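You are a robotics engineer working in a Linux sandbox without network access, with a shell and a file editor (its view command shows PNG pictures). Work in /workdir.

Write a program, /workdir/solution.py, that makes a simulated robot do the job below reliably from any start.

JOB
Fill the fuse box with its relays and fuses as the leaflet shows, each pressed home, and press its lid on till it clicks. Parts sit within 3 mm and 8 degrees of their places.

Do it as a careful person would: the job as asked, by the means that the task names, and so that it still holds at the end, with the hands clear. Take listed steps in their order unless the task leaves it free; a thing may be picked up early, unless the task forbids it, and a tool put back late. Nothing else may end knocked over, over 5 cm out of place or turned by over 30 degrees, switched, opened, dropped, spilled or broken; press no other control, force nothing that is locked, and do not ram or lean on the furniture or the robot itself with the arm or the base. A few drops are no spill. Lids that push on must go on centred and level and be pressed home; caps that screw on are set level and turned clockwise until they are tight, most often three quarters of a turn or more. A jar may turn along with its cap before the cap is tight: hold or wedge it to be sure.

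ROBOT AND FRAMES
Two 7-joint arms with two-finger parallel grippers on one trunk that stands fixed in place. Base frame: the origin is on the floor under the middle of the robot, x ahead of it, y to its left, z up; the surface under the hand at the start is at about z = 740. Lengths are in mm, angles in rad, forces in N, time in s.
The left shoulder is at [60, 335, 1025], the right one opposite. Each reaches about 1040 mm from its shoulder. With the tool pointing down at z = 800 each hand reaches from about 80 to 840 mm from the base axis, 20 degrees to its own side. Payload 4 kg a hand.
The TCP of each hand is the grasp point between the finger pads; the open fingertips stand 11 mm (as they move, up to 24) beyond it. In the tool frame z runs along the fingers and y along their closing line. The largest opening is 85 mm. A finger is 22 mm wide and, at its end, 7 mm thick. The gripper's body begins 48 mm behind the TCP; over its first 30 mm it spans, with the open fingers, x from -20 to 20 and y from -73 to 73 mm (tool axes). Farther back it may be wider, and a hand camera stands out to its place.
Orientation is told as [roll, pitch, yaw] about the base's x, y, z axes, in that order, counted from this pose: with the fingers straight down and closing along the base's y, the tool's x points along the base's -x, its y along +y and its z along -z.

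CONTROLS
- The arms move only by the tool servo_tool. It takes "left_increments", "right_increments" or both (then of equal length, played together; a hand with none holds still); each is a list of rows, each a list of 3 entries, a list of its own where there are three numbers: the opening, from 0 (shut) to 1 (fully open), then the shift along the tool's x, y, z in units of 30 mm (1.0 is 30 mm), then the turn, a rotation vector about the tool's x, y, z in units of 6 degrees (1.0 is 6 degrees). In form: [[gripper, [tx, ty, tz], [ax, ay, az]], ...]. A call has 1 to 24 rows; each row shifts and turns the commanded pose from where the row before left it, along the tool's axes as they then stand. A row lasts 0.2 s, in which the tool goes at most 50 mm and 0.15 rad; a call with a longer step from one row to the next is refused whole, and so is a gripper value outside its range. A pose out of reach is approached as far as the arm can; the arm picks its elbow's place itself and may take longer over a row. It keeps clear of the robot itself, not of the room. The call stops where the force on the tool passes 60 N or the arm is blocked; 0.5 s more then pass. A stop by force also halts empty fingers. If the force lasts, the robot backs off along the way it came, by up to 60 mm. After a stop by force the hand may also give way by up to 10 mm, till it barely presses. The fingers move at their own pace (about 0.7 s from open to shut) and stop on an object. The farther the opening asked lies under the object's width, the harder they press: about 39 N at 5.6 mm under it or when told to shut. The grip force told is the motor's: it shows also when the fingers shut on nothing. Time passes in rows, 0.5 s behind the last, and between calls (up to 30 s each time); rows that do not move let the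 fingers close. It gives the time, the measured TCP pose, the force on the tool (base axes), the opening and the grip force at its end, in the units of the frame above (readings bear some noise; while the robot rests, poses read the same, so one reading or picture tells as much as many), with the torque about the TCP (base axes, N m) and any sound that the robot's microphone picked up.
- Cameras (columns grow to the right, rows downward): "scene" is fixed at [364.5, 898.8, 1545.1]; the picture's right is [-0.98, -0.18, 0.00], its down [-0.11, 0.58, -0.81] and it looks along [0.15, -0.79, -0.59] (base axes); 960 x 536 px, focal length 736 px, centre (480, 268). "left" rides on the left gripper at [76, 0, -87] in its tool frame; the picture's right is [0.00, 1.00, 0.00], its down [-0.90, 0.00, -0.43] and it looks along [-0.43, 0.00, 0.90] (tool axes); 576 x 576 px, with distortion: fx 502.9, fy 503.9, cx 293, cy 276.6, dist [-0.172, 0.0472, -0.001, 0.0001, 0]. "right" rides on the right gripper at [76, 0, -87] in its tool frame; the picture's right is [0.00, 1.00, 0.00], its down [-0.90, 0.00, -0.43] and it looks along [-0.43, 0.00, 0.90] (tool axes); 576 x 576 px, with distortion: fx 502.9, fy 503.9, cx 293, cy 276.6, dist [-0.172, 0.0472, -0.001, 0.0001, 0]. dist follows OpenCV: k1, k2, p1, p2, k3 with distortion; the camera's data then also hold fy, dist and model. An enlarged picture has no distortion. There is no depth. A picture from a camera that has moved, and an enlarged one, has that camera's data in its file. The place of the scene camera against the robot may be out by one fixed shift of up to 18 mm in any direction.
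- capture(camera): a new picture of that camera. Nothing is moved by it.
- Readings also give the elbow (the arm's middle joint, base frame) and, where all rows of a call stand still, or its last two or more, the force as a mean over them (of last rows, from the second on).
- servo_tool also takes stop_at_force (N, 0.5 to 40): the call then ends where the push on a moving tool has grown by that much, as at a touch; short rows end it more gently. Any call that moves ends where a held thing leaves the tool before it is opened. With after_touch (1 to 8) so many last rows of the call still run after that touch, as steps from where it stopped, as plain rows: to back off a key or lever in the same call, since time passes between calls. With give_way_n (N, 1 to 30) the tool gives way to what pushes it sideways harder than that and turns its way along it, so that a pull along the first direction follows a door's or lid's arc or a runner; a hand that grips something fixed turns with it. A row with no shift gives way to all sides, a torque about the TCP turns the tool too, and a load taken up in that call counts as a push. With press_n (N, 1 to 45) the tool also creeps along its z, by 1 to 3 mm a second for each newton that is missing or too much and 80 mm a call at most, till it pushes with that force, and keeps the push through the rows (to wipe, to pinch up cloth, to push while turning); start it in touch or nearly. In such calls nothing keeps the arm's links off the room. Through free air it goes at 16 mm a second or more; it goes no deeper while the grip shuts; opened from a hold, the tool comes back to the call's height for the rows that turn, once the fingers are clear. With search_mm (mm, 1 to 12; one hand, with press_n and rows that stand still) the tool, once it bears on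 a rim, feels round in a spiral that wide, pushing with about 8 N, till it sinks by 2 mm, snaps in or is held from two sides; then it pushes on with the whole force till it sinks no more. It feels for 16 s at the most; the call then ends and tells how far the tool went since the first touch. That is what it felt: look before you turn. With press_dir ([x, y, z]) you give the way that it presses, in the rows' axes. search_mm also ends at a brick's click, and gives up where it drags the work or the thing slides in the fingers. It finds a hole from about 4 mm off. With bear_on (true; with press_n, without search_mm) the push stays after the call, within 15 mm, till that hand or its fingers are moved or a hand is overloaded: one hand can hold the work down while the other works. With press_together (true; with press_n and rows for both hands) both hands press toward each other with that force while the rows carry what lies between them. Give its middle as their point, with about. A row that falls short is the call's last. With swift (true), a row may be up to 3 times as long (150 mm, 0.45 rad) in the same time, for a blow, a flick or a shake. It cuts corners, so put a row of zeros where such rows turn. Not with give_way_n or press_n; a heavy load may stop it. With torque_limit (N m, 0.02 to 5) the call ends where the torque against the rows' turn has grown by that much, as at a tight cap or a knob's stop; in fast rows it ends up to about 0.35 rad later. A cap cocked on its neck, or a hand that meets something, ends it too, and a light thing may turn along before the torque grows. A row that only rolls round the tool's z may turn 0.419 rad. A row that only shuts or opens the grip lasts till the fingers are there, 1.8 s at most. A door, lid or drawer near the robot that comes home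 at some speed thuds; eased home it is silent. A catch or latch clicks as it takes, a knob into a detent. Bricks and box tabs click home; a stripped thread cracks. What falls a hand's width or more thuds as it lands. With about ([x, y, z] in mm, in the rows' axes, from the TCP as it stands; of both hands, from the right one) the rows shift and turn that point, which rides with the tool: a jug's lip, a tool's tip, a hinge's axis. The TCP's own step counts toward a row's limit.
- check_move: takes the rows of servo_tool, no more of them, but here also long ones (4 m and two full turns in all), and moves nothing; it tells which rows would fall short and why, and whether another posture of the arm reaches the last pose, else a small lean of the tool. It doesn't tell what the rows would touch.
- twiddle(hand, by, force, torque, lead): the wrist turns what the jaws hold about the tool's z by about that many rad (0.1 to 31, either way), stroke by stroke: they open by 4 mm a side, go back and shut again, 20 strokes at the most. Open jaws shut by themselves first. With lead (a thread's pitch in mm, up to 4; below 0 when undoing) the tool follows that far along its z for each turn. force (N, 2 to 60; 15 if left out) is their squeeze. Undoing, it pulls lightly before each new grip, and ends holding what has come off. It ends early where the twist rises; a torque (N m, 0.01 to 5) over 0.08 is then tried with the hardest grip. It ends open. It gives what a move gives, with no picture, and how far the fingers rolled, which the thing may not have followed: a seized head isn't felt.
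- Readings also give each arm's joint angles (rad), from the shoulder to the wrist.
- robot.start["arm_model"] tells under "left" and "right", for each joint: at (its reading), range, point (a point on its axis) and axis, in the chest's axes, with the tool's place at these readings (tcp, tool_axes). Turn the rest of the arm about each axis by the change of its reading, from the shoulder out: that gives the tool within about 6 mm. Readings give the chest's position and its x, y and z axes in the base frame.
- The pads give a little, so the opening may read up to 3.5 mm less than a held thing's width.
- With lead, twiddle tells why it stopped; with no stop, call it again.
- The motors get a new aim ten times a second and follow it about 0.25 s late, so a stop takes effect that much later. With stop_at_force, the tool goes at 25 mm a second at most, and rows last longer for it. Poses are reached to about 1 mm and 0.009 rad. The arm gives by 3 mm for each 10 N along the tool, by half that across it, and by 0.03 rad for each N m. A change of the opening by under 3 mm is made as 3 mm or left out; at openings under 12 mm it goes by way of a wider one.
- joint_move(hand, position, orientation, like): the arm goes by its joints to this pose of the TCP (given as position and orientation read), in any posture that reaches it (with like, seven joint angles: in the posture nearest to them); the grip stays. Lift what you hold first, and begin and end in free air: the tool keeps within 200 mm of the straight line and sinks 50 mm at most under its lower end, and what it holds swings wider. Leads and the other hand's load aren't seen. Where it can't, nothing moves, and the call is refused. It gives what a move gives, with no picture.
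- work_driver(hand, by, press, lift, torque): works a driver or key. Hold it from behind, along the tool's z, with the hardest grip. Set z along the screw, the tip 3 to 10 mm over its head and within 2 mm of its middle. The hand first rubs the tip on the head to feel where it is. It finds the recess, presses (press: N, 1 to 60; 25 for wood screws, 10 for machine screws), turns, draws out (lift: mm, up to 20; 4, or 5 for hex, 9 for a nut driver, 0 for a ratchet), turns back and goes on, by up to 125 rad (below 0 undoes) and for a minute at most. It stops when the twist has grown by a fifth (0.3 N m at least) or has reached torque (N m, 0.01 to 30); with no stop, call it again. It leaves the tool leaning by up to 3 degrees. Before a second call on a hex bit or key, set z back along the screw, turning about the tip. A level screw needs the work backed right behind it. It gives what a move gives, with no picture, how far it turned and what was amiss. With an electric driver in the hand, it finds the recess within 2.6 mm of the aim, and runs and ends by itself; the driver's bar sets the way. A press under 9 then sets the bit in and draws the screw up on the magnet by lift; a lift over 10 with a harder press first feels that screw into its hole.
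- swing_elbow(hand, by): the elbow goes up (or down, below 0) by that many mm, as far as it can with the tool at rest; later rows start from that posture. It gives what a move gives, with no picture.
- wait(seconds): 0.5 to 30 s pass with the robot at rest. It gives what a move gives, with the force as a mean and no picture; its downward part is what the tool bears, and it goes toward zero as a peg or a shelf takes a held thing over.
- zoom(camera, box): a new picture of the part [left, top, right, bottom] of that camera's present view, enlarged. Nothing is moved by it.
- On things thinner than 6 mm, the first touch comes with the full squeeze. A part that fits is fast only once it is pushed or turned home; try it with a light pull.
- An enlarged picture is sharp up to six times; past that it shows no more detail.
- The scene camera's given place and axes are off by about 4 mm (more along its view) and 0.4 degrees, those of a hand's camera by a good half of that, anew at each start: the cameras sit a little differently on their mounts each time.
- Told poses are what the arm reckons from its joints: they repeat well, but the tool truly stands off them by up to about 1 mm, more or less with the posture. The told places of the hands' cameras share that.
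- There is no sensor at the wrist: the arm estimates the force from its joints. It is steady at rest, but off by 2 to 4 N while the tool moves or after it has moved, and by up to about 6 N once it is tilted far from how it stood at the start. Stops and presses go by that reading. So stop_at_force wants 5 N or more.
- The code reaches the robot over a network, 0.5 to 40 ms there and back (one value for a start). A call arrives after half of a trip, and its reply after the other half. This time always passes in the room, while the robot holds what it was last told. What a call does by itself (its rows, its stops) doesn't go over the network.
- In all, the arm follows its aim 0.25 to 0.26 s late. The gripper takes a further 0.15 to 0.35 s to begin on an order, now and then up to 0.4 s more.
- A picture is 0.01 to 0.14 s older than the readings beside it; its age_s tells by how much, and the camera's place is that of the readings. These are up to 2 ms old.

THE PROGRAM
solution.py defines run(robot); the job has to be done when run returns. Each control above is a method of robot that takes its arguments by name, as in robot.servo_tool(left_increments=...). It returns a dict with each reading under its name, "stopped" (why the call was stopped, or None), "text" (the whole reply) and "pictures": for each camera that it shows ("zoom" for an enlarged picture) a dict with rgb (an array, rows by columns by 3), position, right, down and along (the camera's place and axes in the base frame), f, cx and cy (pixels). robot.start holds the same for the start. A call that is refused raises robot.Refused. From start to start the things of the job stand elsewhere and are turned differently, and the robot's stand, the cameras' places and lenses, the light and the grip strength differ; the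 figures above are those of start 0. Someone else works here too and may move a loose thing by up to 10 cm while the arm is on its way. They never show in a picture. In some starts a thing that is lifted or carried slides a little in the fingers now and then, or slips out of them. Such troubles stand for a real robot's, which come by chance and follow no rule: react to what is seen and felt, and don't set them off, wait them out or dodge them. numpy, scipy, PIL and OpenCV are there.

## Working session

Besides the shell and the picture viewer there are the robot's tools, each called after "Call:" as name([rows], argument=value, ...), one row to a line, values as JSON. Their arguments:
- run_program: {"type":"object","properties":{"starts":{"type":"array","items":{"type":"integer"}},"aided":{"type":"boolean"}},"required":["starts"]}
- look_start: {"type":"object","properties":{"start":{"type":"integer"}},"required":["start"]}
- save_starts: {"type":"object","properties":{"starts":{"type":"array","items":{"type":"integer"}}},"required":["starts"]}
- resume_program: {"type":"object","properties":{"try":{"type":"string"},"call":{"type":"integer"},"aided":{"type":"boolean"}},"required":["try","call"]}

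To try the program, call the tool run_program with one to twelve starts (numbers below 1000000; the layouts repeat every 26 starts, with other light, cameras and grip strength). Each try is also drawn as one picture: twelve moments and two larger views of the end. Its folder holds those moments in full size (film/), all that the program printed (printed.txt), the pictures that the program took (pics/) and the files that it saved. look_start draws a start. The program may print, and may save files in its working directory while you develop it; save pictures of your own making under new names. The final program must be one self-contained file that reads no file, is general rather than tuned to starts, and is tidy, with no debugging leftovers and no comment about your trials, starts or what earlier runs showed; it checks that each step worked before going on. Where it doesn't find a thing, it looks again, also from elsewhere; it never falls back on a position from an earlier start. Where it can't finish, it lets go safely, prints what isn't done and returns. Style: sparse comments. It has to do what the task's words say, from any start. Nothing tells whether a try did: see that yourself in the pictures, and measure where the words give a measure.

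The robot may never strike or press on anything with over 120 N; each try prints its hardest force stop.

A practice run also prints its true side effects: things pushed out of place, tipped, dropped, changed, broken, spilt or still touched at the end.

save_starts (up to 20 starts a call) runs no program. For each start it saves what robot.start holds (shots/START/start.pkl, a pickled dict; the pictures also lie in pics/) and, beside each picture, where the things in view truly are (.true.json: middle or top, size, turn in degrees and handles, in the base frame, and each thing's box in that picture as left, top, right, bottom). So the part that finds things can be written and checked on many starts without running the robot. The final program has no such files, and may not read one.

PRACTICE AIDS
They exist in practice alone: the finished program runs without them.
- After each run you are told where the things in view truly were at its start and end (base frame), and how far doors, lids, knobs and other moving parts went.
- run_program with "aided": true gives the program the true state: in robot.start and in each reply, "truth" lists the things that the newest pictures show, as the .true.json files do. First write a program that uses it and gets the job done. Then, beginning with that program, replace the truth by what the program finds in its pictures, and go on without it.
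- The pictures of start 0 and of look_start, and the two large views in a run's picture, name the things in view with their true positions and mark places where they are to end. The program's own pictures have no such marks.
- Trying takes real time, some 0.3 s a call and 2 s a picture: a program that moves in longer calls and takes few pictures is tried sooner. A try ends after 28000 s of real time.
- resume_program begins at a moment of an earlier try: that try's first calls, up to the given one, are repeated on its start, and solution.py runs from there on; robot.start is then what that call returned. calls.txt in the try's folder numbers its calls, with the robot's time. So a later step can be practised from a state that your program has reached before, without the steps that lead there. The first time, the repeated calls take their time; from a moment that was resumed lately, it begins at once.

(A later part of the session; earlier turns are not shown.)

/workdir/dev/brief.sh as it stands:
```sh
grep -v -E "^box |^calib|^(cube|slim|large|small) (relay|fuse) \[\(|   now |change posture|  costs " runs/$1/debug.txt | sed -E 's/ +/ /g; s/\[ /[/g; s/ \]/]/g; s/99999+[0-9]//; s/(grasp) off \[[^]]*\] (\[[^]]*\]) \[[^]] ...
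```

Call:
run_program(starts=[0,2,3,5,6,7,10,11,12,13,14,15])

```text
start 0: the program ran to its end; ended at 601 s after 302 calls; force stops 0; side effects: none; picture: runs/021_start0/film.png
truly, at the start (base frame, mm): black cube relay middle [742.0, -131.0, 754.0], turned 63.0 degrees; green cube relay middle [737.0, 131.0, 754.0], turned -18.0 degrees; black cube relay middle [717.0, -45.0, 762.0], turned 9.0 degrees; grey cube relay middle [663.0, 78.0, 772.0], turned -90.0 degrees; blue slim relay middle [738.0, -226.0, 748.0], turned 87.0 degrees; brown slim relay middle [711.0, 21.0, 756.0], turned 9.0 degrees; large orange fuse middle [604.0, 58.0, 765.0], turned -90.0 degrees; large red fuse middle [496.0, 154.0, 752.0], turned 34.0 degrees; large green fuse middle [600.0, 177.0, 749.0], turned 114.0 degrees; small red fuse middle [590.0, -59.0, 751.0], turned -79.0 degrees; small blue fuse middle [506.0, 93.0, 751.0], turned -137.0 degrees; small yellow fuse middle [519.0, -58.0, 751.0], turned -31.0 degrees; small white fuse middle [541.0, 187.0, 743.0], turned 141.0 degrees; small red fuse middle [482.0, -138.0, 743.0], turned -96.0 degrees; small purple fuse middle [450.0, -9.0, 743.0], turned 81.0 degrees; small blue fuse middle [486.0, -112.0, 746.0], turned 140.0 degrees
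truly, at the end (base frame, mm): black cube relay middle [742.0, -131.0, 754.0], turned 63.0 degrees; green cube relay middle [737.0, 131.0, 754.0], turned -18.0 degrees; black cube relay middle [717.0, -45.0, 762.0], turned 9.0 degrees; grey cube relay middle [663.0, 78.0, 772.0], turned -90.0 degrees; blue slim relay middle [598.0, -114.0, 791.0], turned -90.0 degrees; brown slim relay middle [711.0, 21.0, 756.0], turned 9.0 degrees; large orange fuse middle [604.0, 58.0, 765.0], turned -90.0 degrees; large red fuse middle [496.0, 154.0, 752.0], turned 34.0 degrees; large green fuse middle [599.0, 178.0, 749.0], turned 114.0 degrees; small red fuse middle [590.0, -59.0, 751.0], turned -79.0 degrees; small blue fuse middle [506.0, 93.0, 751.0], turned -137.0 degrees; small yellow fuse middle [559.0, -165.0, 784.0], turned 90.0 degrees; small white fuse middle [541.0, 187.0, 743.0], turned 141.0 degrees; small red fuse middle [482.0, -138.0, 743.0], turned -96.0 degrees; small purple fuse middle [450.0, -9.0, 743.0], turned 81.0 degrees; small blue fuse middle [560.0, -140.0, 784.0], turned 90.0 degrees
Not done: black cube relay, dark green cube relay, black cube relay, grey cube relay, brown slim relay, orange large fuse, red large fuse, green large fuse, red small fuse, white small fuse, red small fuse, purple small fuse, blue small fuse, black lid

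start 2: the program ran to its end; ended at 495 s after 270 calls; force stops 0; side effects: none; picture: runs/021_start2/film.png
truly, at the start (base frame, mm): black cube relay middle [739.0, -122.0, 754.0], turned 39.0 degrees; green cube relay middle [705.0, 192.0, 762.0], turned 7.0 degrees; black cube relay middle [746.0, -9.0, 754.0], turned -169.0 degrees; grey cube relay middle [711.0, 93.0, 762.0], turned -8.0 degrees; blue slim relay middle [697.0, -6.0, 756.0], turned 29.0 degrees; brown slim relay middle [631.0, -17.0, 756.0], turned -176.0 degrees; large orange fuse middle [518.0, -14.0, 752.0], turned 140.0 degrees; large red fuse middle [468.0, 265.0, 744.0], turned 99.0 degrees; large green fuse middle [502.0, 75.0, 752.0], turned 107.0 degrees; small red fuse middle [482.0, -34.0, 743.0], turned -57.0 degrees; small blue fuse middle [459.0, 210.0, 743.0], turned -33.0 degrees; small yellow fuse middle [457.0, 154.0, 743.0], turned -107.0 degrees; small white fuse middle [481.0, 115.0, 743.0], turned 129.0 degrees; small red fuse middle [471.0, 29.0, 743.0], turned -2.0 degrees; small purple fuse middle [588.0, 19.0, 768.0], turned -77.0 degrees; small blue fuse middle [504.0, 163.0, 751.0], turned -166.0 degrees
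truly, at the end (base frame, mm): black cube relay middle [739.0, -122.0, 754.0], turned 39.0 degrees; green cube relay middle [705.0, 192.0, 762.0], turned 7.0 degrees; black cube relay middle [746.0, -9.0, 754.0], turned -169.0 degrees; grey cube relay middle [711.0, 93.0, 762.0], turned -8.0 degrees; blue slim relay middle [599.0, -64.0, 791.0], turned -90.0 degrees; brown slim relay middle [631.0, -17.0, 756.0], turned -175.0 degrees; large orange fuse middle [518.0, -14.0, 752.0], turned 140.0 degrees; large red fuse middle [468.0, 265.0, 744.0], turned 99.0 degrees; large green fuse middle [502.0, 75.0, 752.0], turned 107.0 degrees; small red fuse middle [482.0, -34.0, 743.0], turned -57.0 degrees; small blue fuse middle [560.0, -90.0, 784.0], turned 90.0 degrees; small yellow fuse middle [560.0, -115.0, 784.0], turned -90.0 degrees; small white fuse middle [481.0, 115.0, 743.0], turned 129.0 degrees; small red fuse middle [471.0, 29.0, 743.0], turned -2.0 degrees; small purple fuse middle [588.0, 19.0, 768.0], turned -77.0 degrees; small blue fuse middle [504.0, 164.0, 751.0], turned -166.0 degrees
Not done: black cube relay, dark green cube relay, black cube relay, grey cube relay, brown slim relay, orange large fuse, red large fuse, green large fuse, red small fuse, white small fuse, red small fuse, purple small fuse, blue small fuse, black lid

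start 3: the program ran to its end; ended at 543 s after 270 calls; force stops 0; side effects: none; picture: runs/021_start3/film.png
truly, at the start (base frame, mm): black cube relay middle [734.0, -151.0, 754.0], turned -111.0 degrees; green cube relay middle [735.0, 111.0, 758.0], turned 32.0 degrees; black cube relay middle [760.0, -95.0, 754.0], turned 97.0 degrees; grey cube relay middle [663.0, 78.0, 772.0], turned -90.0 degrees; blue slim relay middle [722.0, 14.0, 754.0], turned 0.0 degrees; brown slim relay middle [710.0, -94.0, 756.0], turned -19.0 degrees; large orange fuse middle [477.0, -87.0, 747.0], turned 122.0 degrees; large red fuse middle [358.0, 94.0, 744.0], turned 160.0 degrees; large green fuse middle [604.0, 96.0, 765.0], turned -90.0 degrees; small red fuse middle [600.0, 190.0, 743.0], turned 38.0 degrees; small blue fuse middle [507.0, 145.0, 751.0], turned 179.0 degrees; small yellow fuse middle [480.0, 76.0, 743.0], turned -158.0 degrees; small white fuse middle [454.0, 80.0, 743.0], turned 121.0 degrees; small red fuse middle [545.0, -70.0, 751.0], turned -139.0 degrees; small purple fuse middle [480.0, 107.0, 743.0], turned 75.0 degrees; small blue fuse middle [447.0, 8.0, 743.0], turned -4.0 degrees
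truly, at the end (base frame, mm): black cube relay middle [734.0, -151.0, 754.0], turned -111.0 degrees; green cube relay middle [735.0, 111.0, 758.0], turned 32.0 degrees; black cube relay middle [760.0, -95.0, 754.0], turned 97.0 degrees; grey cube relay middle [663.0, 78.0, 772.0], turned -90.0 degrees; blue slim relay middle [598.0, -114.0, 791.0], turned -90.0 degrees; brown slim relay middle [710.0, -94.0, 756.0], turned -19.0 degrees; large orange fuse middle [476.0, -87.0, 747.0], turned 122.0 degrees; large red fuse middle [358.0, 94.0, 744.0], turned 160.0 degrees; large green fuse middle [604.0, 96.0, 765.0], turned -90.0 degrees; small red fuse middle [600.0, 190.0, 743.0], turned 38.0 degrees; small blue fuse middle [507.0, 145.0, 751.0], turned 179.0 degrees; small yellow fuse middle [559.0, -165.0, 784.0], turned -90.0 degrees; small white fuse middle [454.0, 80.0, 743.0], turned 121.0 degrees; small red fuse middle [545.0, -70.0, 751.0], turned -140.0 degrees; small purple fuse middle [480.0, 107.0, 743.0], turned 75.0 degrees; small blue fuse middle [559.0, -140.0, 784.0], turned -90.0 degrees
Not done: black cube relay, dark green cube relay, black cube relay, grey cube relay, brown slim relay, orange large fuse, red large fuse, green large fuse, red small fuse, white small fuse, red small fuse, purple small fuse, blue small fuse, black lid

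start 5: the program ran to its end; ended at 523 s after 269 calls; force stops 0; side effects: none; picture: runs/021_start5/film.png
truly, at the start (base frame, mm): black cube relay middle [781.0, -154.0, 758.0], turned -2.0 degrees; green cube relay middle [701.0, 206.0, 758.0], turned 146.0 degrees; black cube relay middle [803.0, -57.0, 754.0], turned 31.0 degrees; grey cube relay middle [754.0, 113.0, 762.0], turned 12.0 degrees; blue slim relay middle [678.0, -65.0, 756.0], turned -104.0 degrees; brown slim relay middle [655.0, 16.0, 772.0], turned -90.0 degrees; large orange fuse middle [437.0, 76.0, 744.0], turned -89.0 degrees; large red fuse middle [552.0, 36.0, 752.0], turned 3.0 degrees; large green fuse middle [583.0, -68.0, 752.0], turned 102.0 degrees; small red fuse middle [499.0, -53.0, 743.0], turned -1.0 degrees; small blue fuse middle [595.0, 181.0, 743.0], turned 31.0 degrees; small yellow fuse middle [564.0, -9.0, 751.0], turned -14.0 degrees; small white fuse middle [551.0, 155.0, 751.0], turned 157.0 degrees; small red fuse middle [688.0, 177.0, 743.0], turned -136.0 degrees; small purple fuse middle [620.0, 186.0, 743.0], turned -152.0 degrees; small blue fuse middle [503.0, 23.0, 743.0], turned 148.0 degrees
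truly, at the end (base frame, mm): black cube relay middle [781.0, -154.0, 758.0], turned -2.0 degrees; green cube relay middle [701.0, 206.0, 758.0], turned 146.0 degrees; black cube relay middle [803.0, -57.0, 754.0], turned 31.0 degrees; grey cube relay middle [754.0, 113.0, 762.0], turned 12.0 degrees; blue slim relay middle [648.0, -114.0, 791.0], turned -90.0 degrees; brown slim relay middle [655.0, 16.0, 772.0], turned -90.0 degrees; large orange fuse middle [437.0, 76.0, 744.0], turned -89.0 degrees; large red fuse middle [552.0, 36.0, 752.0], turned 3.0 degrees; large green fuse middle [583.0, -68.0, 752.0], turned 102.0 degrees; small red fuse middle [499.0, -53.0, 743.0], turned -1.0 degrees; small blue fuse middle [595.0, 181.0, 743.0], turned 31.0 degrees; small yellow fuse middle [609.0, -165.0, 784.0], turned -90.0 degrees; small white fuse middle [551.0, 154.0, 751.0], turned 157.0 degrees; small red fuse middle [688.0, 177.0, 743.0], turned -136.0 degrees; small purple fuse middle [620.0, 186.0, 743.0], turned -152.0 degrees; small blue fuse middle [609.0, -140.0, 784.0], turned -90.0 degrees
Not done: black cube relay, dark green cube relay, black cube relay, grey cube relay, brown slim relay, orange large fuse, red large fuse, green large fuse, red small fuse, white small fuse, red small fuse, purple small fuse, blue small fuse, black lid

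start 6: the program ran to its end; ended at 681 s after 343 calls; force stops 0; side effects: none; picture: runs/021_start6/film.png
truly, at the start (base frame, mm): black cube relay middle [798.0, 80.0, 754.0], turned -148.0 degrees; green cube relay middle [792.0, 137.0, 754.0], turned -152.0 degrees; black cube relay middle [794.0, -86.0, 754.0], turned 37.0 degrees; grey cube relay middle [713.0, 128.0, 772.0], turned -90.0 degrees; blue slim relay middle [759.0, -164.0, 756.0], turned -4.0 degrees; brown slim relay middle [795.0, -27.0, 748.0], turned 39.0 degrees; large orange fuse middle [621.0, 222.0, 747.0], turned -179.0 degrees; large red fuse middle [689.0, 234.0, 744.0], turned -126.0 degrees; large green fuse middle [399.0, 123.0, 744.0], turned -11.0 degrees; small red fuse middle [535.0, 30.0, 753.0], turned 112.0 degrees; small blue fuse middle [526.0, 80.0, 743.0], turned -133.0 degrees; small yellow fuse middle [548.0, 50.0, 751.0], turned 24.0 degrees; small white fuse middle [504.0, 92.0, 743.0], turned 126.0 degrees; small red fuse middle [560.0, 130.0, 751.0], turned 143.0 degrees; small purple fuse middle [567.0, 222.0, 746.0], turned 60.0 degrees; small blue fuse middle [535.0, -32.0, 743.0], turned -82.0 degrees
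truly, at the end (base frame, mm): black cube relay middle [798.0, 80.0, 754.0], turned -148.0 degrees; green cube relay middle [792.0, 137.0, 754.0], turned -152.0 degrees; black cube relay middle [794.0, -86.0, 754.0], turned 37.0 degrees; grey cube relay middle [713.0, 128.0, 772.0], turned -90.0 degrees; large orange fuse middle [621.0, 222.0, 747.0], turned -180.0 degrees; large red fuse middle [689.0, 234.0, 744.0], turned -126.0 degrees; large green fuse middle [399.0, 123.0, 744.0], turned -11.0 degrees; small red fuse middle [534.0, 30.0, 753.0], turned 113.0 degrees; small blue fuse middle [610.0, -90.0, 784.0], turned -90.0 degrees; small yellow fuse middle [610.0, -115.0, 784.0], turned -90.0 degrees; small white fuse middle [504.0, 92.0, 743.0], turned 126.0 degrees; small red fuse middle [560.0, 130.0, 751.0], turned 143.0 degrees; small purple fuse middle [567.0, 223.0, 746.0], turned 60.0 degrees; fuse box lid middle [649.0, -378.0, 775.0], turned -90.0 degrees; return label middle [650.0, 610.0, 815.0], turned -90.0 degrees; label feeder middle [676.0, 610.0, 777.0], turned -90.0 degrees
Not done: black cube relay, dark green cube relay, black cube relay, grey cube relay, brown slim relay, orange large fuse, red large fuse, green large fuse, red small fuse, white small fuse, red small fuse, purple small fuse, blue small fuse, black lid

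start 7: the program ran to its end; ended at 645 s after 317 calls; force stops 0; side effects: none; picture: runs/021_start7/film.png
truly, at the start (base frame, mm): black cube relay middle [712.0, 50.0, 762.0], turned 14.0 degrees; green cube relay middle [722.0, 171.0, 760.0], turned 0.0 degrees; black cube relay middle [748.0, -69.0, 754.0], turned 34.0 degrees; grey cube relay middle [718.0, 248.0, 762.0], turned -18.0 degrees; blue slim relay middle [707.0, -20.0, 756.0], turned 5.0 degrees; brown slim relay middle [730.0, 95.0, 748.0], turned 100.0 degrees; large orange fuse middle [495.0, 108.0, 754.0], turned -93.0 degrees; large red fuse middle [473.0, 218.0, 746.0], turned 53.0 degrees; large green fuse middle [635.0, 280.0, 747.0], turned -136.0 degrees; small red fuse middle [503.0, 242.0, 751.0], turned -99.0 degrees; small blue fuse middle [550.0, 281.0, 743.0], turned 167.0 degrees; small yellow fuse middle [479.0, -43.0, 743.0], turned -99.0 degrees; small white fuse middle [474.0, 137.0, 743.0], turned -43.0 degrees; small red fuse middle [468.0, -25.0, 743.0], turned 93.0 degrees; small purple fuse middle [590.0, 279.0, 743.0], turned -74.0 degrees; small blue fuse middle [506.0, 294.0, 743.0], turned 59.0 degrees
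truly, at the end (base frame, mm): black cube relay middle [712.0, 50.0, 762.0], turned 14.0 degrees; green cube relay middle [722.0, 171.0, 760.0], turned 0.0 degrees; black cube relay middle [748.0, -69.0, 754.0], turned 34.0 degrees; grey cube relay middle [718.0, 248.0, 762.0], turned -18.0 degrees; blue slim relay middle [599.0, -14.0, 791.0], turned -90.0 degrees; brown slim relay middle [730.0, 95.0, 748.0], turned 100.0 degrees; large orange fuse middle [494.0, 108.0, 753.0], turned -90.0 degrees; large red fuse middle [472.0, 218.0, 744.0], turned 51.0 degrees; large green fuse middle [635.0, 280.0, 747.0], turned -136.0 degrees; small red fuse middle [503.0, 242.0, 751.0], turned -99.0 degrees; small blue fuse middle [550.0, 281.0, 743.0], turned 167.0 degrees; small yellow fuse middle [559.0, -65.0, 784.0], turned -90.0 degrees; small white fuse middle [474.0, 137.0, 743.0], turned -43.0 degrees; small red fuse middle [420.0, 43.0, 743.0], turned -90.0 degrees; small purple fuse middle [590.0, 279.0, 743.0], turned -74.0 degrees; small blue fuse middle [560.0, -40.0, 784.0], turned -90.0 degrees
Not done: black cube relay, dark green cube relay, black cube relay, grey cube relay, brown slim relay, orange large fuse, red large fuse, green large fuse, red small fuse, white small fuse, red small fuse, purple small fuse, blue small fuse, black lid

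start 10: the program ran to its end; ended at 541 s after 274 calls; force stops 0; side effects: none; picture: runs/021_start10/film.png
truly, at the start (base frame, mm): black cube relay middle [713.0, 128.0, 772.0], turned -90.0 degrees; green cube relay middle [768.0, 149.0, 762.0], turned 0.0 degrees; black cube relay middle [796.0, -3.0, 754.0], turned 82.0 degrees; grey cube relay middle [713.0, 178.0, 772.0], turned -90.0 degrees; blue slim relay middle [767.0, 57.0, 756.0], turned 0.0 degrees; brown slim relay middle [790.0, -56.0, 748.0], turned -71.0 degrees; large orange fuse middle [451.0, 123.0, 744.0], turned -148.0 degrees; large red fuse middle [551.0, 178.0, 752.0], turned -14.0 degrees; large green fuse middle [630.0, 288.0, 744.0], turned -60.0 degrees; small red fuse middle [513.0, 290.0, 743.0], turned -102.0 degrees; small blue fuse middle [522.0, 150.0, 743.0], turned 21.0 degrees; small yellow fuse middle [499.0, -16.0, 743.0], turned -150.0 degrees; small white fuse middle [655.0, 228.0, 768.0], turned 43.0 degrees; small red fuse middle [549.0, -28.0, 751.0], turned 164.0 degrees; small purple fuse middle [515.0, 85.0, 743.0], turned 111.0 degrees; small blue fuse middle [553.0, 81.0, 751.0], turned -2.0 degrees
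truly, at the end (base frame, mm): black cube relay middle [713.0, 128.0, 772.0], turned -90.0 degrees; green cube relay middle [768.0, 149.0, 762.0], turned 0.0 degrees; black cube relay middle [796.0, -3.0, 754.0], turned 82.0 degrees; grey cube relay middle [713.0, 178.0, 772.0], turned -90.0 degrees; blue slim relay middle [649.0, -14.0, 791.0], turned -90.0 degrees; brown slim relay middle [790.0, -56.0, 748.0], turned -71.0 degrees; large orange fuse middle [451.0, 123.0, 744.0], turned -148.0 degrees; large red fuse middle [551.0, 178.0, 752.0], turned -14.0 degrees; large green fuse middle [630.0, 288.0, 744.0], turned -60.0 degrees; small red fuse middle [513.0, 290.0, 743.0], turned -102.0 degrees; small blue fuse middle [609.0, -40.0, 784.0], turned -90.0 degrees; small yellow fuse middle [610.0, -65.0, 784.0], turned 90.0 degrees; small white fuse middle [655.0, 228.0, 768.0], turned 43.0 degrees; small red fuse middle [549.0, -28.0, 751.0], turned 164.0 degrees; small purple fuse middle [515.0, 85.0, 743.0], turned 111.0 degrees; small blue fuse middle [553.0, 81.0, 751.0], turned -2.0 degrees
Not done: black cube relay, dark green cube relay, black cube relay, grey cube relay, brown slim relay, orange large fuse, red large fuse, green large fuse, red small fuse, white small fuse, red small fuse, purple small fuse, blue small fuse, black lid

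start 11: the program ran to its end; ended at 486 s after 255 calls; force stops 0; side effects: none; picture: runs/021_start11/film.png
truly, at the start (base frame, mm): black cube relay middle [718.0, 20.0, 762.0], turned -11.0 degrees; green cube relay middle [663.0, 228.0, 772.0], turned -90.0 degrees; black cube relay middle [757.0, -146.0, 754.0], turned -100.0 degrees; grey cube relay middle [710.0, 193.0, 762.0], turned 3.0 degrees; blue slim relay middle [729.0, 87.0, 748.0], turned 130.0 degrees; brown slim relay middle [729.0, -31.0, 748.0], turned -91.0 degrees; large orange fuse middle [491.0, 176.0, 752.0], turned 78.0 degrees; large red fuse middle [396.0, 14.0, 744.0], turned 34.0 degrees; large green fuse middle [340.0, 164.0, 744.0], turned -15.0 degrees; small red fuse middle [454.0, 165.0, 743.0], turned -2.0 degrees; small blue fuse middle [507.0, 69.0, 751.0], turned 48.0 degrees; small yellow fuse middle [458.0, 255.0, 743.0], turned -4.0 degrees; small white fuse middle [460.0, -14.0, 743.0], turned -46.0 degrees; small red fuse middle [476.0, 14.0, 743.0], turned -129.0 degrees; small purple fuse middle [511.0, 245.0, 751.0], turned 156.0 degrees; small blue fuse middle [529.0, 278.0, 743.0], turned 98.0 degrees
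truly, at the end (base frame, mm): black cube relay middle [718.0, 20.0, 762.0], turned -11.0 degrees; green cube relay middle [663.0, 228.0, 772.0], turned -90.0 degrees; grey cube relay middle [710.0, 193.0, 762.0], turned 3.0 degrees; blue slim relay middle [599.0, -14.0, 791.0], turned -90.0 degrees; brown slim relay middle [729.0, -31.0, 748.0], turned -91.0 degrees; large orange fuse middle [491.0, 176.0, 752.0], turned 78.0 degrees; large red fuse middle [396.0, 14.0, 744.0], turned 34.0 degrees; large green fuse middle [340.0, 164.0, 744.0], turned -15.0 degrees; small red fuse middle [454.0, 165.0, 743.0], turned -2.0 degrees; small blue fuse middle [507.0, 69.0, 751.0], turned 48.0 degrees; small yellow fuse middle [561.0, -65.0, 784.0], turned 90.0 degrees; small white fuse middle [460.0, -14.0, 743.0], turned -46.0 degrees; small red fuse middle [476.0, 14.0, 743.0], turned -129.0 degrees; small purple fuse middle [511.0, 245.0, 751.0], turned 156.0 degrees; small blue fuse middle [560.0, -40.0, 784.0], turned 90.0 degrees; fuse box lid middle [595.0, -327.0, 775.0], turned -91.0 degrees
Not done: black cube relay, dark green cube relay, black cube relay, grey cube relay, brown slim relay, orange large fuse, red large fuse, green large fuse, red small fuse, white small fuse, red small fuse, purple small fuse, blue small fuse, black lid

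start 12: the program ran to its end; ended at 576 s after 297 calls; force stops 0; side effects: none; picture: runs/021_start12/film.png
truly, at the start (base frame, mm): black cube relay middle [663.0, 78.0, 772.0], turned -90.0 degrees; green cube relay middle [745.0, 109.0, 754.0], turned -156.0 degrees; black cube relay middle [728.0, 44.0, 759.0], turned 0.0 degrees; grey cube relay middle [717.0, 242.0, 754.0], turned 51.0 degrees; blue slim relay middle [714.0, -254.0, 756.0], turned 18.0 degrees; brown slim relay middle [718.0, -56.0, 756.0], turned 20.0 degrees; large orange fuse middle [460.0, 213.0, 744.0], turned 2.0 degrees; large red fuse middle [604.0, 184.0, 765.0], turned -90.0 degrees; large green fuse middle [437.0, 74.0, 744.0], turned 84.0 degrees; small red fuse middle [553.0, -8.0, 751.0], turned 23.0 degrees; small blue fuse middle [509.0, 95.0, 751.0], turned 111.0 degrees; small yellow fuse middle [486.0, 54.0, 746.0], turned 137.0 degrees; small white fuse middle [448.0, 162.0, 743.0], turned -1.0 degrees; small red fuse middle [499.0, 166.0, 751.0], turned 155.0 degrees; small purple fuse middle [625.0, 235.0, 743.0], turned -40.0 degrees; small blue fuse middle [537.0, 231.0, 743.0], turned 0.0 degrees
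truly, at the end (base frame, mm): black cube relay middle [663.0, 78.0, 772.0], turned -90.0 degrees; green cube relay middle [745.0, 109.0, 754.0], turned -156.0 degrees; black cube relay middle [728.0, 44.0, 759.0], turned 0.0 degrees; grey cube relay middle [717.0, 242.0, 754.0], turned 51.0 degrees; blue slim relay middle [599.0, -64.0, 791.0], turned -90.0 degrees; brown slim relay middle [718.0, -56.0, 756.0], turned 20.0 degrees; large orange fuse middle [460.0, 213.0, 744.0], turned 2.0 degrees; large red fuse middle [604.0, 184.0, 765.0], turned -90.0 degrees; large green fuse middle [437.0, 74.0, 744.0], turned 84.0 degrees; small red fuse middle [553.0, -8.0, 751.0], turned 23.0 degrees; small blue fuse middle [509.0, 94.0, 751.0], turned 111.0 degrees; small yellow fuse middle [560.0, -115.0, 784.0], turned 90.0 degrees; small white fuse middle [448.0, 162.0, 743.0], turned -1.0 degrees; small red fuse middle [499.0, 166.0, 751.0], turned 155.0 degrees; small purple fuse middle [625.0, 235.0, 743.0], turned -40.0 degrees; small blue fuse middle [560.0, -90.0, 784.0], turned -90.0 degrees
Not done: black cube relay, dark green cube relay, black cube relay, grey cube relay, brown slim relay, orange large fuse, red large fuse, green large fuse, red small fuse, white small fuse, red small fuse, purple small fuse, blue small fuse, black lid

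start 13: the program ran to its end; ended at 594 s after 326 calls; force stops 0; side effects: none; picture: runs/021_start13/film.png
truly, at the start (base frame, mm): black cube relay middle [761.0, -16.0, 762.0], turned 15.0 degrees; green cube relay middle [775.0, 216.0, 759.0], turned 28.0 degrees; black cube relay middle [713.0, 28.0, 772.0], turned -90.0 degrees; grey cube relay middle [713.0, 128.0, 772.0], turned -90.0 degrees; blue slim relay middle [805.0, -95.0, 748.0], turned 17.0 degrees; brown slim relay middle [769.0, 29.0, 754.0], turned 0.0 degrees; large orange fuse middle [560.0, -5.0, 752.0], turned 140.0 degrees; large red fuse middle [552.0, 197.0, 752.0], turned -42.0 degrees; large green fuse middle [390.0, 94.0, 744.0], turned -6.0 degrees; small red fuse middle [504.0, 201.0, 743.0], turned -108.0 degrees; small blue fuse middle [511.0, 93.0, 743.0], turned 41.0 degrees; small yellow fuse middle [518.0, -11.0, 743.0], turned -74.0 degrees; small white fuse middle [520.0, 39.0, 743.0], turned 5.0 degrees; small red fuse middle [529.0, -48.0, 743.0], turned -115.0 degrees; small purple fuse middle [650.0, 26.0, 768.0], turned -138.0 degrees; small blue fuse middle [557.0, 115.0, 751.0], turned -140.0 degrees
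truly, at the end (base frame, mm): black cube relay middle [761.0, -16.0, 762.0], turned 15.0 degrees; green cube relay middle [776.0, 216.0, 759.0], turned 28.0 degrees; black cube relay middle [713.0, 28.0, 772.0], turned -90.0 degrees; grey cube relay middle [713.0, 128.0, 772.0], turned -90.0 degrees; blue slim relay middle [649.0, -64.0, 791.0], turned -90.0 degrees; brown slim relay middle [770.0, 29.0, 754.0], turned 0.0 degrees; large orange fuse middle [560.0, -5.0, 752.0], turned 140.0 degrees; large red fuse middle [552.0, 197.0, 752.0], turned -42.0 degrees; large green fuse middle [390.0, 94.0, 744.0], turned -6.0 degrees; small red fuse middle [504.0, 201.0, 743.0], turned -108.0 degrees; small blue fuse middle [609.0, -90.0, 784.0], turned 90.0 degrees; small yellow fuse middle [610.0, -115.0, 784.0], turned 90.0 degrees; small white fuse middle [520.0, 39.0, 743.0], turned 5.0 degrees; small red fuse middle [529.0, -48.0, 743.0], turned -115.0 degrees; small purple fuse middle [650.0, 26.0, 768.0], turned -136.0 degrees; small blue fuse middle [557.0, 115.0, 751.0], turned -140.0 degrees
Not done: black cube relay, dark green cube relay, black cube relay, grey cube relay, brown slim relay, orange large fuse, red large fuse, green large fuse, red small fuse, white small fuse, red small fuse, purple small fuse, blue small fuse, black lid

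start 14: the program ran to its end; ended at 515 s after 269 calls; force stops 0; side effects: none; picture: runs/021_start14/film.png
truly, at the start (base frame, mm): black cube relay middle [663.0, -22.0, 772.0], turned -90.0 degrees; green cube relay middle [725.0, 59.0, 759.0], turned 0.0 degrees; black cube relay middle [742.0, -116.0, 754.0], turned -106.0 degrees; grey cube relay middle [663.0, 28.0, 772.0], turned -90.0 degrees; blue slim relay middle [727.0, -349.0, 751.0], turned -20.0 degrees; brown slim relay middle [710.0, -230.0, 756.0], turned 4.0 degrees; large orange fuse middle [511.0, -108.0, 752.0], turned -157.0 degrees; large red fuse middle [630.0, 131.0, 748.0], turned 31.0 degrees; large green fuse middle [434.0, -99.0, 744.0], turned -84.0 degrees; small red fuse middle [590.0, -114.0, 751.0], turned -53.0 degrees; small blue fuse middle [500.0, -174.0, 751.0], turned 177.0 degrees; small yellow fuse middle [588.0, 121.0, 746.0], turned 108.0 degrees; small white fuse middle [501.0, -74.0, 751.0], turned -155.0 degrees; small red fuse middle [492.0, 24.0, 749.0], turned -180.0 degrees; small purple fuse middle [473.0, -6.0, 743.0], turned 55.0 degrees; small blue fuse middle [458.0, 121.0, 743.0], turned -37.0 degrees
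truly, at the end (base frame, mm): black cube relay middle [663.0, -22.0, 772.0], turned -90.0 degrees; green cube relay middle [725.0, 59.0, 759.0], turned 0.0 degrees; black cube relay middle [742.0, -116.0, 754.0], turned -106.0 degrees; grey cube relay middle [663.0, 28.0, 772.0], turned -90.0 degrees; blue slim relay middle [598.0, -164.0, 791.0], turned -90.0 degrees; brown slim relay middle [710.0, -230.0, 756.0], turned 4.0 degrees; large orange fuse middle [511.0, -108.0, 752.0], turned -157.0 degrees; large red fuse middle [630.0, 131.0, 747.0], turned 31.0 degrees; large green fuse middle [434.0, -99.0, 744.0], turned -84.0 degrees; small red fuse middle [590.0, -114.0, 751.0], turned -53.0 degrees; small blue fuse middle [500.0, -174.0, 751.0], turned 177.0 degrees; small yellow fuse middle [560.0, -215.0, 784.0], turned 90.0 degrees; small white fuse middle [501.0, -74.0, 751.0], turned -155.0 degrees; small red fuse middle [491.0, 24.0, 749.0], turned -180.0 degrees; small purple fuse middle [473.0, -6.0, 743.0], turned 55.0 degrees; small blue fuse middle [560.0, -190.0, 784.0], turned -90.0 degrees
Not done: black cube relay, dark green cube relay, black cube relay, grey cube relay, brown slim relay, orange large fuse, red large fuse, green large fuse, red small fuse, white small fuse, red small fuse, purple small fuse, blue small fuse, black lid

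start 15: the program ran to its end; ended at 839 s after 408 calls; force stops 0; side effects: none; picture: runs/021_start15/film.png
truly, at the start (base frame, mm): black cube relay middle [663.0, 128.0, 772.0], turned -90.0 degrees; green cube relay middle [681.0, 279.0, 758.0], turned 79.0 degrees; black cube relay middle [752.0, -36.0, 754.0], turned 115.0 degrees; grey cube relay middle [729.0, 210.0, 759.0], turned -15.0 degrees; blue slim relay middle [751.0, 132.0, 748.0], turned 31.0 degrees; brown slim relay middle [728.0, -107.0, 748.0], turned 74.0 degrees; large orange fuse middle [490.0, 191.0, 747.0], turned -90.0 degrees; large red fuse middle [505.0, 147.0, 752.0], turned 160.0 degrees; large green fuse middle [523.0, 36.0, 752.0], turned 11.0 degrees; small red fuse middle [562.0, 271.0, 747.0], turned 90.0 degrees; small blue fuse middle [448.0, 102.0, 743.0], turned -121.0 degrees; small yellow fuse middle [453.0, 160.0, 743.0], turned -36.0 degrees; small white fuse middle [477.0, -19.0, 743.0], turned 172.0 degrees; small red fuse middle [477.0, 44.0, 743.0], turned 173.0 degrees; small purple fuse middle [491.0, 247.0, 749.0], turned 180.0 degrees; small blue fuse middle [604.0, 277.0, 743.0], turned -147.0 degrees
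truly, at the end (base frame, mm): black cube relay middle [663.0, 128.0, 772.0], turned -90.0 degrees; green cube relay middle [681.0, 279.0, 758.0], turned 80.0 degrees; black cube relay middle [752.0, -36.0, 754.0], turned 115.0 degrees; grey cube relay middle [731.0, 209.0, 758.0], turned -30.0 degrees; blue slim relay middle [599.0, -14.0, 791.0], turned -90.0 degrees; brown slim relay middle [728.0, -107.0, 748.0], turned 74.0 degrees; large orange fuse middle [490.0, 191.0, 747.0], turned -90.0 degrees; large red fuse middle [505.0, 147.0, 752.0], turned 160.0 degrees; large green fuse middle [523.0, 36.0, 752.0], turned 11.0 degrees; small red fuse middle [562.0, 273.0, 746.0], turned 90.0 degrees; small blue fuse middle [560.0, -40.0, 784.0], turned 90.0 degrees; small yellow fuse middle [560.0, -65.0, 784.0], turned 90.0 degrees; small red fuse middle [477.0, 44.0, 743.0], turned 173.0 degrees; small purple fuse middle [489.0, 248.0, 748.0], turned 180.0 degrees; small blue fuse middle [604.0, 277.0, 743.0], turned -147.0 degrees; fuse box lid middle [684.0, -328.0, 775.0], turned 104.0 degrees
Not done: black cube relay, dark green cube relay, black cube relay, grey cube relay, brown slim relay, orange large fuse, red large fuse, green large fuse, red small fuse, white small fuse, red small fuse, purple small fuse, blue small fuse, black lid
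```

```bash
cd /workdir; sort -k2 -n /tmp/mem.log | tail -2; for r in 0 2 6 11; do echo == $r; bash dev/brief.sh 021_start$r | sed -n '/^lid/,$p' | head -16; done; grep -h END runs/021*/debug.txt
```

```text
17:16:24 2903 0.79
17:08:04 2920 2.96
== 0
lid t 461.8
 #13 study [-2.76 0.3 1.2] turn [0.11 0.35 -2.82] flip 0 match 0.69 lead 0.091
 pick right 0.2 w 16.0 bite 12.2 spare 5.5 tilt 0.0
 grasp [0.33 0.24 0.2] width 18.0 of 16.0 False
 grasp failed off [0.06 -0.64 -0.2] [0.33 0.24 0.2] F [0.7, 0.5, 0.2] False
 TROUBLE the fingers did not close on the black lid 478.6
 #14 study [0.34 -0.16 -0.42] turn [-0.05 -0.44 0.18] flip 0 match 0.73 lead 0.100
 pick right 0.1 w 16.0 bite 12.2 spare 5.5 tilt 0.0
 grasp [-0.16 -0.37 0.28] width 18.0 of 16.0 False
 grasp failed off [0.16 -0.15 0.08] [-0.16 -0.37 0.28] F [0.0, -0.8, 1.6] False
 TROUBLE the fingers did not close on the black lid 496.8
 #15 study [-0.25 0.11 0.22] turn [-0.08 0.52 -0.19] flip 0 match 0.74 lead 0.100
 pick right 0.6 w 16.0 bite 7.0 spare 5.5 tilt 0.0
 grasp [-0.39 -0.38 0.31] width 18.0 of 16.0 False
 grasp failed off [0. -0.4 -0.3] [-0.39 -0.38 0.31] F [0.3, 0.0, 1.1] False
 TROUBLE the fingers did not close on the black lid 511.1
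== 2
lid t 374.4
 #11 study [-1.23 -2.14 -0.63] turn [-0.31 -0.25 0.54] flip 0 match 0.71 lead 0.091
 pick right 0.1 w 16.0 bite 12.2 spare 5.5 tilt 0.0
 grasp [0.22 0.83 -0.09] width 18.1 of 16.0 False
 grasp failed off [-0.11 -0.49 0.01] [0.22 0.83 -0.09] F [1.2, -0.4, -0.4] False
 TROUBLE the fingers did not close on the black lid 392.5
 #12 study [1.55 -1.5 0.2] turn [0.1 0.46 0.16] flip 0 match 0.74 lead 0.100
 pick right 0.6 w 16.0 bite 7.0 spare 5.5 tilt 0.0
 grasp [0.32 0.67 -0.2] width 18.1 of 16.0 False
 grasp failed off [0.06 -0.24 -0.39] [0.32 0.67 -0.2] F [-0.3, 1.2, 0.9] False
 TROUBLE the fingers did not close on the black lid 405.6
 #13 study [-1.92 -1.37 0.26] turn [0.15 -0.4 -0.07] flip 0 match 0.80 lead 0.100
 pick right 0.7 w 16.0 bite 13.2 spare 5.5 tilt 15.0
 grasp [1.01 0.1 -1.73] width 18.1 of 16.0 False
 grasp failed off [0.44 -0.53 0.29] [1.01 0.1 -1.73] F [2.4, -0.1, 2.2] False
 TROUBLE the fingers did not close on the black lid 420.8
== 6
lid t 546.7
 #17 study [-0.81 0.01 0.96] turn [-0.61 -0.08 -0.1] flip 0 match 0.72 lead 0.094
 pick right 0.1 w 16.0 bite 12.2 spare 5.5 tilt 0.0
 grasp [-0.38 0.17 -0.47] width 17.9 of 16.0 False
 grasp failed off [-0.07 0.18 0.93] [-0.38 0.17 -0.47] F [2.3, -0.5, 1.7] False
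 TROUBLE the fingers did not close on the black lid 562.7
 #18 study [-0.27 -0.57 -0.21] turn [0.31 -0.2 0.06] flip 0 match 0.72 lead 0.100
 pick right 0.1 w 16.0 bite 12.2 spare 5.5 tilt 0.0
 grasp [0.16 -0.2 0.42] width 17.9 of 16.0 False
 grasp failed off [-0.14 0.26 -0.49] [0.16 -0.2 0.42] F [1.9, 0.7, 1.6] False
 TROUBLE the fingers did not close on the black lid 579.9
 #19 study [-0.45 0.26 0.12] turn [-0.24 -0.24 -0.11] flip 0 match 0.66 lead 0.100
 pick right 0.7 w 16.0 bite 9.8 spare 5.5 tilt 15.0
 grasp [-0. -0.42 0.21] width 17.9 of 16.0 False
 grasp failed off [0.07 -0.25 0.34] [-0. -0.42 0.21] F [0.3, 0.9, 0.0] False
 TROUBLE the fingers did not close on the black lid 598.4
== 11
lid t 345.4
 #9 study [-0.34 0.24 0.51] turn [0.11 0.29 -0.05] flip 0 match 0.69 lead 0.092
 pick right 0.1 w 16.0 bite 12.2 spare 5.5 tilt 0.0
 grasp [-0.33 -0.42 0.04] width 17.9 of 16.0 False
 grasp failed off [-0.12 0.25 -0.27] [-0.33 -0.42 0.04] F [-3.0, -2.6, 0.2] False
 TROUBLE the fingers did not close on the black lid 362.2
 #10 study [-0.78 -0.47 0.13] turn [0.05 -0.34 0.21] flip 0 match 0.71 lead 0.100
 pick right 0.1 w 16.0 bite 12.2 spare 5.5 tilt 0.0
 grasp [0.42 -0.34 -0.24] width 17.9 of 16.0 False
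 grasp failed off [0.02 0.64 0.26] [0.42 -0.34 -0.24] F [-0.2, -2.8, 1.3] False
 TROUBLE the fingers did not close on the black lid 380.2
 #11 study [-0.16 0.74 -0.09] turn [-0. 0.03 -0.26] flip 0 match 0.69 lead 0.100
 pick right 0.6 w 16.0 bite 7.0 spare 5.5 tilt 0.0
 grasp [-0.24 0.19 -0.23] width 17.9 of 16.0 False
 grasp failed off [0.16 0.7 -0.43] [-0.24 0.19 -0.23] F [1.7, -1.8, 0.8] False
 TROUBLE the fingers did not close on the black lid 398.9
END 601.1 cpu 68.459487743 rss 384
END 540.9 cpu 59.901286225 rss 393
END 485.9 cpu 57.622160314 rss 393
END 576.3 cpu 72.381245781 rss 387
END 593.5 cpu 68.046666922 rss 401
END 514.8 cpu 62.730788601 rss 389
END 839.5 cpu 78.781471067 rss 395
END 495.4 cpu 64.37114253 rss 379
END 543.1 cpu 79.140923357 rss 402
END 523.0 cpu 62.443504689 rss 394
END 680.6 cpu 72.083634281 rss 385
END 645.1 cpu 76.622597079 rss 382
```

```bash
cd /workdir; cat > dev/ins.sh <<'E'
for d in runs/$1_start*; do echo "== $d"; grep -E "^(black|grey|dark|blue|brown|orange|red|green|yellow|white|purple|lid)|  over|touch|   search |push|TROUBLE|press| own |heard" $d/debug.txt | grep -v "black lid" | sed -E 's/ +/ /g; s/\[ /[/g; s/ \]/]/g; s/(touch [-0-9.]+) of [0-9.]+ \[[^]]*\] /\1 /; s/(search [-0-9.]+) \[[^]]*\] (\[[^]]*\]) /\1 \2 /; s/(push [-0-9.]+ \[[^]]*\]) \[[^]]*\]/\1/; s/over (\[[^]]*\]) \[[^]]*\]/over/; s/ flip 0//; s/ lead [0-9.]+//; s/:? it sank and bears again, or is held fro?m? ?t?w?o?/sank/; s/True/T/; s/False/F/; s/([0-9]\.[0-9])[0-9]+/\1/g; s/ shift//; s/(relay|fuse) (\[[^]]*\] )?t [0-9.]+//' | awk '{printf "%s%s", ($0 ~ /^[a-z]/ ? "\n" : " |"), $0}' | cut -c1-${2:-420}; echo; done
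E
bash dev/ins.sh 021 | grep -v "^$" | grep -v "^lid"
```

```text
== runs/021_start0
blue slim  | #2 own [-0.0 -0.1 -0.0] turn [-0.1 -0.4 -0.8] match 0.6 | over tilt 14.0 bite 8.3 grip 39.0 | touch 8.9 F | search -0.0 [-1.3 -0.8 0.3]sankT 171.5
blue small  | TROUBLE the fingers did not close on the blue small fuse 201.8 | #8 own [0. 0. 0.] turn [0. 0. 0.] match 0.0 | over tilt 0.0 bite 4.1 grip 36.4 | touch 5.1 F | search -0.0 [0.2 0.0 -0.] sankT 321.6
yellow small  | #12 own [0. 0. 0.] turn [0. 0. 0.] match 0.0 | over tilt 1.0 bite 5.1 grip 35.9 | touch 5.9 F | search -0.4 [0.2 0.3 -0.] sankT 458.4
== runs/021_start10
blue slim  | #2 own [0.3 -0.0 0.2] turn [-0.3 0.5 0.6] match 0.6 | over tilt 0.0 bite 7.8 grip 32.2 | touch 10.8 F | search 3.6 [-1.2 -1.4 0.]sankF 188.8 | push -0.6 [-0.8 -0.4 0.] T
blue small  | #6 own [0. 0. 0.] turn [0. 0. 0.] match 0.0 | over tilt 0.0 bite 4.7 grip 29.3 | touch 5.6 F | search -1.0 [0.7 -0.1 -0.] sankT 280.6
yellow small  | #9 own [0. 0. 0.] turn [0. 0. 0.] match 0.0 | over tilt 2.0 bite 5.1 grip 29.4 | touch 3.6 F | search -2.5 [-0.0 0.4 0.] sankT 376.6
== runs/021_start11
blue slim  | #2 own [0.4 0.1 0.6] turn [-0.5 4.6 -0.2] match 0.6 | over tilt 0.0 bite 9.8 grip 44.1 | touch 11.0 F | search 4.0 [-1.8 -0.7 -0.] sankF 173.2 | push -0.4 [-1.3 -0.2 -0.] T
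blue small  | #5 own [0. 0. 0.] turn [0. 0. 0.] match 0.0 | over tilt 1.0 bite 5.1 grip 41.2 | touch 5.4 F | search -1.0 [-0.8 1.3 0.0] sankT 264.2
yellow small  | #8 own [0. 0. 0.] turn [0. 0. 0.] match 0.0 | over tilt 1.0 bite 3.1 grip 41.4 | touch 7.5 F | search 0.2 [0.4 -0.1 0.0] sankT 342.3
== runs/021_start12
blue slim  | #2 own [0.0 -0.1 0.7] turn [0.5 4.8 -0.1] match 0.5 | over tilt 0.0 bite 10.0 grip 23.3 | touch 11.2 F | search 4.1 [-2.7 -0.9 -0.0]sankF 168.7 | push 3.0 [-3.7 -0.3 -0.0] F | press from 4.5 left T F | pressed 0.1 [-0.3, 1.1, 0.7] [-0.0 -0.3] T
blue small  | #6 own [0. 0. 0.] turn [0. 0. 0.] match 0.0 | over tilt 1.0 bite 4.1 grip 21.4 | touch 6.4 F | search 2.0 [-0.8 -4.0 0.0] F 307.6 | TROUBLE the blue small fuse did not go in 309.5 | #8 own [0. 0. 0.] turn [0. 0. 0.] match 0.0 | over tilt 1.0 bite 4.9 grip 21.8 | touch 5.1 F | search -0.5 [-0.1 0.5 -0.] sankT 348.6
yellow small  | #12 own [0. 0. 0.] turn [0. 0. 0.] match 0.0 | over tilt 0.0 bite 5.1 grip 22.0 | touch 7.7 F | search 0.6 [0.2 -0.4 0.] sankT 447.4
== runs/021_start13
blue slim  | #2 own [-0.2 0.5 0.7] turn [0.4 1.1 -0.0] match 0.8 | over tilt 14.0 bite 10.4 grip 42.6 | touch 8.6 F | search 0.3 [0.3 -0.6 -0.0]sankT 169.1
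blue small  | TROUBLE the blue small fuse has slipped out of the fingers 190.3 | #6 own [0. 0. 0.] turn [0. 0. 0.] match 0.0 | over tilt 0.0 bite 5.1 grip 40.8 | touch 4.2 F | search -1.5 [-0.3 0.4 -0.] sankT 378.7
yellow small  | #10 own [0. 0. 0.] turn [0. 0. 0.] match 0.0 | over tilt 0.0 bite 4.9 grip 40.2 | touch 5.0 F | search -0.6 [-0.8 0.5 -0.] sankT 478.1
== runs/021_start14
blue slim  | #2 own [-0.8 0.1 0.6] turn [-0.7 -0.6 -0.] match 0.6 | over tilt 15.0 bite 10.4 grip 28.0 | touch 5.6 F | search -0.8 [0.7 -0.1 -0.1]sankT 190.9
blue small  | #5 own [0. 0. 0.] turn [0. 0. 0.] match 0.0 | over tilt 1.0 bite 5.1 grip 25.8 | touch 4.3 F | search -1.5 [-0.7 0.4 -0.0] sankT 256.1
yellow small  | #9 own [0. 0. 0.] turn [0. 0. 0.] match 0.0 | over tilt 1.0 bite 2.6 grip 25.3 | touch 4.7 F | search -0.9 [-0.4 0.6 0.0] sankT 382.5
== runs/021_start15
blue slim  | #2 own [0.3 -0.1 0.2] turn [0.7 -0.8 0.6] match 0.6 | over tilt 0.0 bite 9.8 grip 30.5 | touch 5.0 F | search 3.7 [-0.3 -0.5 0.] F 196.2 | TROUBLE the blue slim relay did not go in 198.1 | #4 own [-0.2 0.1 0.1] turn [-0.5 -0.1 -0.0] match 0.6 | over tilt 1.0 bite 9.7 grip 30.2 | touch 4.8 F | search 3.0 [0.1 0.1 0.] F 245.8 | TROUBLE the blue slim relay did not go in 247.7 | #6 own [0. 0. 0.] turn [0. 0.
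blue small  | TROUBLE the blue small fuse has slipped out of the fingers 350.4 | #11 own [0. 0. 0.] turn [0. 0. 0.] match 0.0 | over tilt 0.0 bite 3.9 grip 28.5 | touch 4.2 F | search -1.6 [-0.7 -0.0 -0.] sankT 463.5
yellow small  | #15 own [0. 0. 0.] turn [0. 0. 0.] match 0.0 | over tilt 1.0 bite 4.1 grip 28.8 | touch 4.8 F | search 0.4 [-1.2 0.1 -0.0] F 562.9 | TROUBLE the yellow small fuse did not go in 564.8 | #17 own [0. 0. 0.] turn [0. 0. 0.] match 0.0 | over tilt 3.0 bite 4.1 grip 28.9 | touch 6.0 F | search 1.1 [-0.1 0.6 -0.0] F 610.9 | TROUBLE the yellow small fuse did not go in 612.8 | #22 own [0. 0. 0.] turn [0. 0. 0.]
== runs/021_start2
blue slim  | #2 own [0.9 0.0 1.1] turn [0.1 0.9 0.6] match 0.5 | over tilt 0.0 bite 10.1 grip 28.8 | touch 11.4 F | search 3.8 [-0.5 -0.8 -0.] sankF 176.3 | push -0.2 [-0.6 -0.5 -0.] T
blue small  | #7 own [0. 0. 0.] turn [0. 0. 0.] match 0.0 | over tilt 14.0 bite 4.7 grip 26.5 | touch 5.6 F | search -0.6 [-0.9 -0.7 0.2] sankT 293.1
yellow small  | #10 own [0. 0. 0.] turn [0. 0. 0.] match 0.0 | over tilt 0.0 bite 4.1 grip 26.2 | touch 4.7 F | search -1.6 [-0.3 0.0 -0.] sankT 371.6
== runs/021_start3
blue slim  | #2 own [-0.3 -0.1 0.1] turn [1.0 1.2 -0.4] match 0.6 | over tilt 14.0 bite 8.5 grip 38.2 | touch 5.6 F | search 0.0 [3.5 1.1 -0.8]sankF 197.6 | push -0.8 [2.8 0.4 -0.7] T
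blue small  | #5 own [0. 0. 0.] turn [0. 0. 0.] match 0.0 | over tilt 0.0 bite 4.5 grip 35.7 | touch 5.3 F | search -0.9 [0.4 -0.6 -0.] sankT 277.6
yellow small  | #11 own [-0.1 -0.0 0.2] turn [-0.4 -1.6 -0.2] match 0.8 | over tilt 14.0 bite 5.0 grip 38.5 | touch 5.3 F | search -0.4 [-0.2 -1.5 0.0] sankT 396.1
== runs/021_start5
blue slim  | #2 own [0.4 1.3 1.3] turn [1.9 9.5 2.4] match 0.5 | over tilt 13.0 bite 6.2 grip 37.2 | touch 10.7 F | search 3.9 [-0.0 -3.3 0.]sankF 184.5 | push -0.1 [-0.5 -2.8 0.1] T
blue small  | #5 own [0. 0. 0.] turn [0. 0. 0.] match 0.0 | over tilt 0.0 bite 3.6 grip 34.6 | touch 5.0 F | search -0.2 [0.0 0.7 -0.] sankT 279.1
yellow small  | #9 own [0. 0. 0.] turn [0. 0. 0.] match 0.0 | over tilt 0.0 bite 4.3 grip 34.3 | touch 7.1 F | search -0.3 [-0.4 0.1 -0.] sankT 372.1
== runs/021_start6
blue slim  | #3 own [0.4 0.0 -0.3] turn [-0.8 0. 0.1] match 0.5 | over tilt 0.0 bite 8.1 grip 27.9 | touch 5.6 F | search 2.8 [1.8 0.7 0.] F 205.2 | TROUBLE the blue slim relay did not go in 207.1 | #5 own [-0.2 -0.1 -0.0] turn [0.9 0.0 0.0] match 0.6 | over tilt 4.0 bite 9.5 grip 27.7 | touch 5.5 F | search 3.1 [-2.0 -1.2 -0.1] F 249.0 | TROUBLE the blue slim relay did not go in 250.9 | #7 own [0. 0. 0.] turn [0. 0.
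blue small  | TROUBLE the blue small fuse is no longer where it was 329.1 | #12 own [0. 0. 0.] turn [0. 0. 0.] match 0.0 | over tilt 1.0 bite 5.3 grip 25.6 | touch 5.3 F | search -0.4 [-0.3 -1.0 0.0] sankT 443.9
yellow small  | #16 own [0. 0. 0.] turn [0. 0. 0.] match 0.0 | over tilt 1.0 bite 3.1 grip 25.0 | touch 3.9 F | search -2.4 [-0.0 -0.6 -0.] sankT 544.0
== runs/021_start7
blue slim  | #2 own [-0.4 -0.0 0.9] turn [0.1 1.1 0.4] match 0.6 | over tilt 0.0 bite 8.8 grip 27.7 | touch 10.6 F | search 3.5 [-0.6 -0.9 -0.] sankF 175.7 | push -0.6 [-0.3 0.0 -0.] T
blue small  | #5 own [0. 0. 0.] turn [0. 0. 0.] match 0.0 | over tilt 0.0 bite 4.1 grip 25.6 | touch 4.9 F | search -1.2 [-0.2 0.1 0.] sankT 257.1
yellow small  | TROUBLE the fingers did not close on the yellow small fuse 296.9 | TROUBLE there is no room to take the yellow small fuse 308.5 | #13 own [0. 0. 0.] turn [0. 0. 0.] match 0.0 | over tilt 0.0 bite 3.1 grip 25.3 | touch 4.2 F | search 0.7 [1.0 3.4 -0.] F 476.2 | TROUBLE the yellow small fuse did not go in 478.1 | #15 own [0. 0. 0.] turn [0. 0. 0.] match 0.0 | over tilt 4.0 bite 5.6 grip 25.7 | touch 4.9
```

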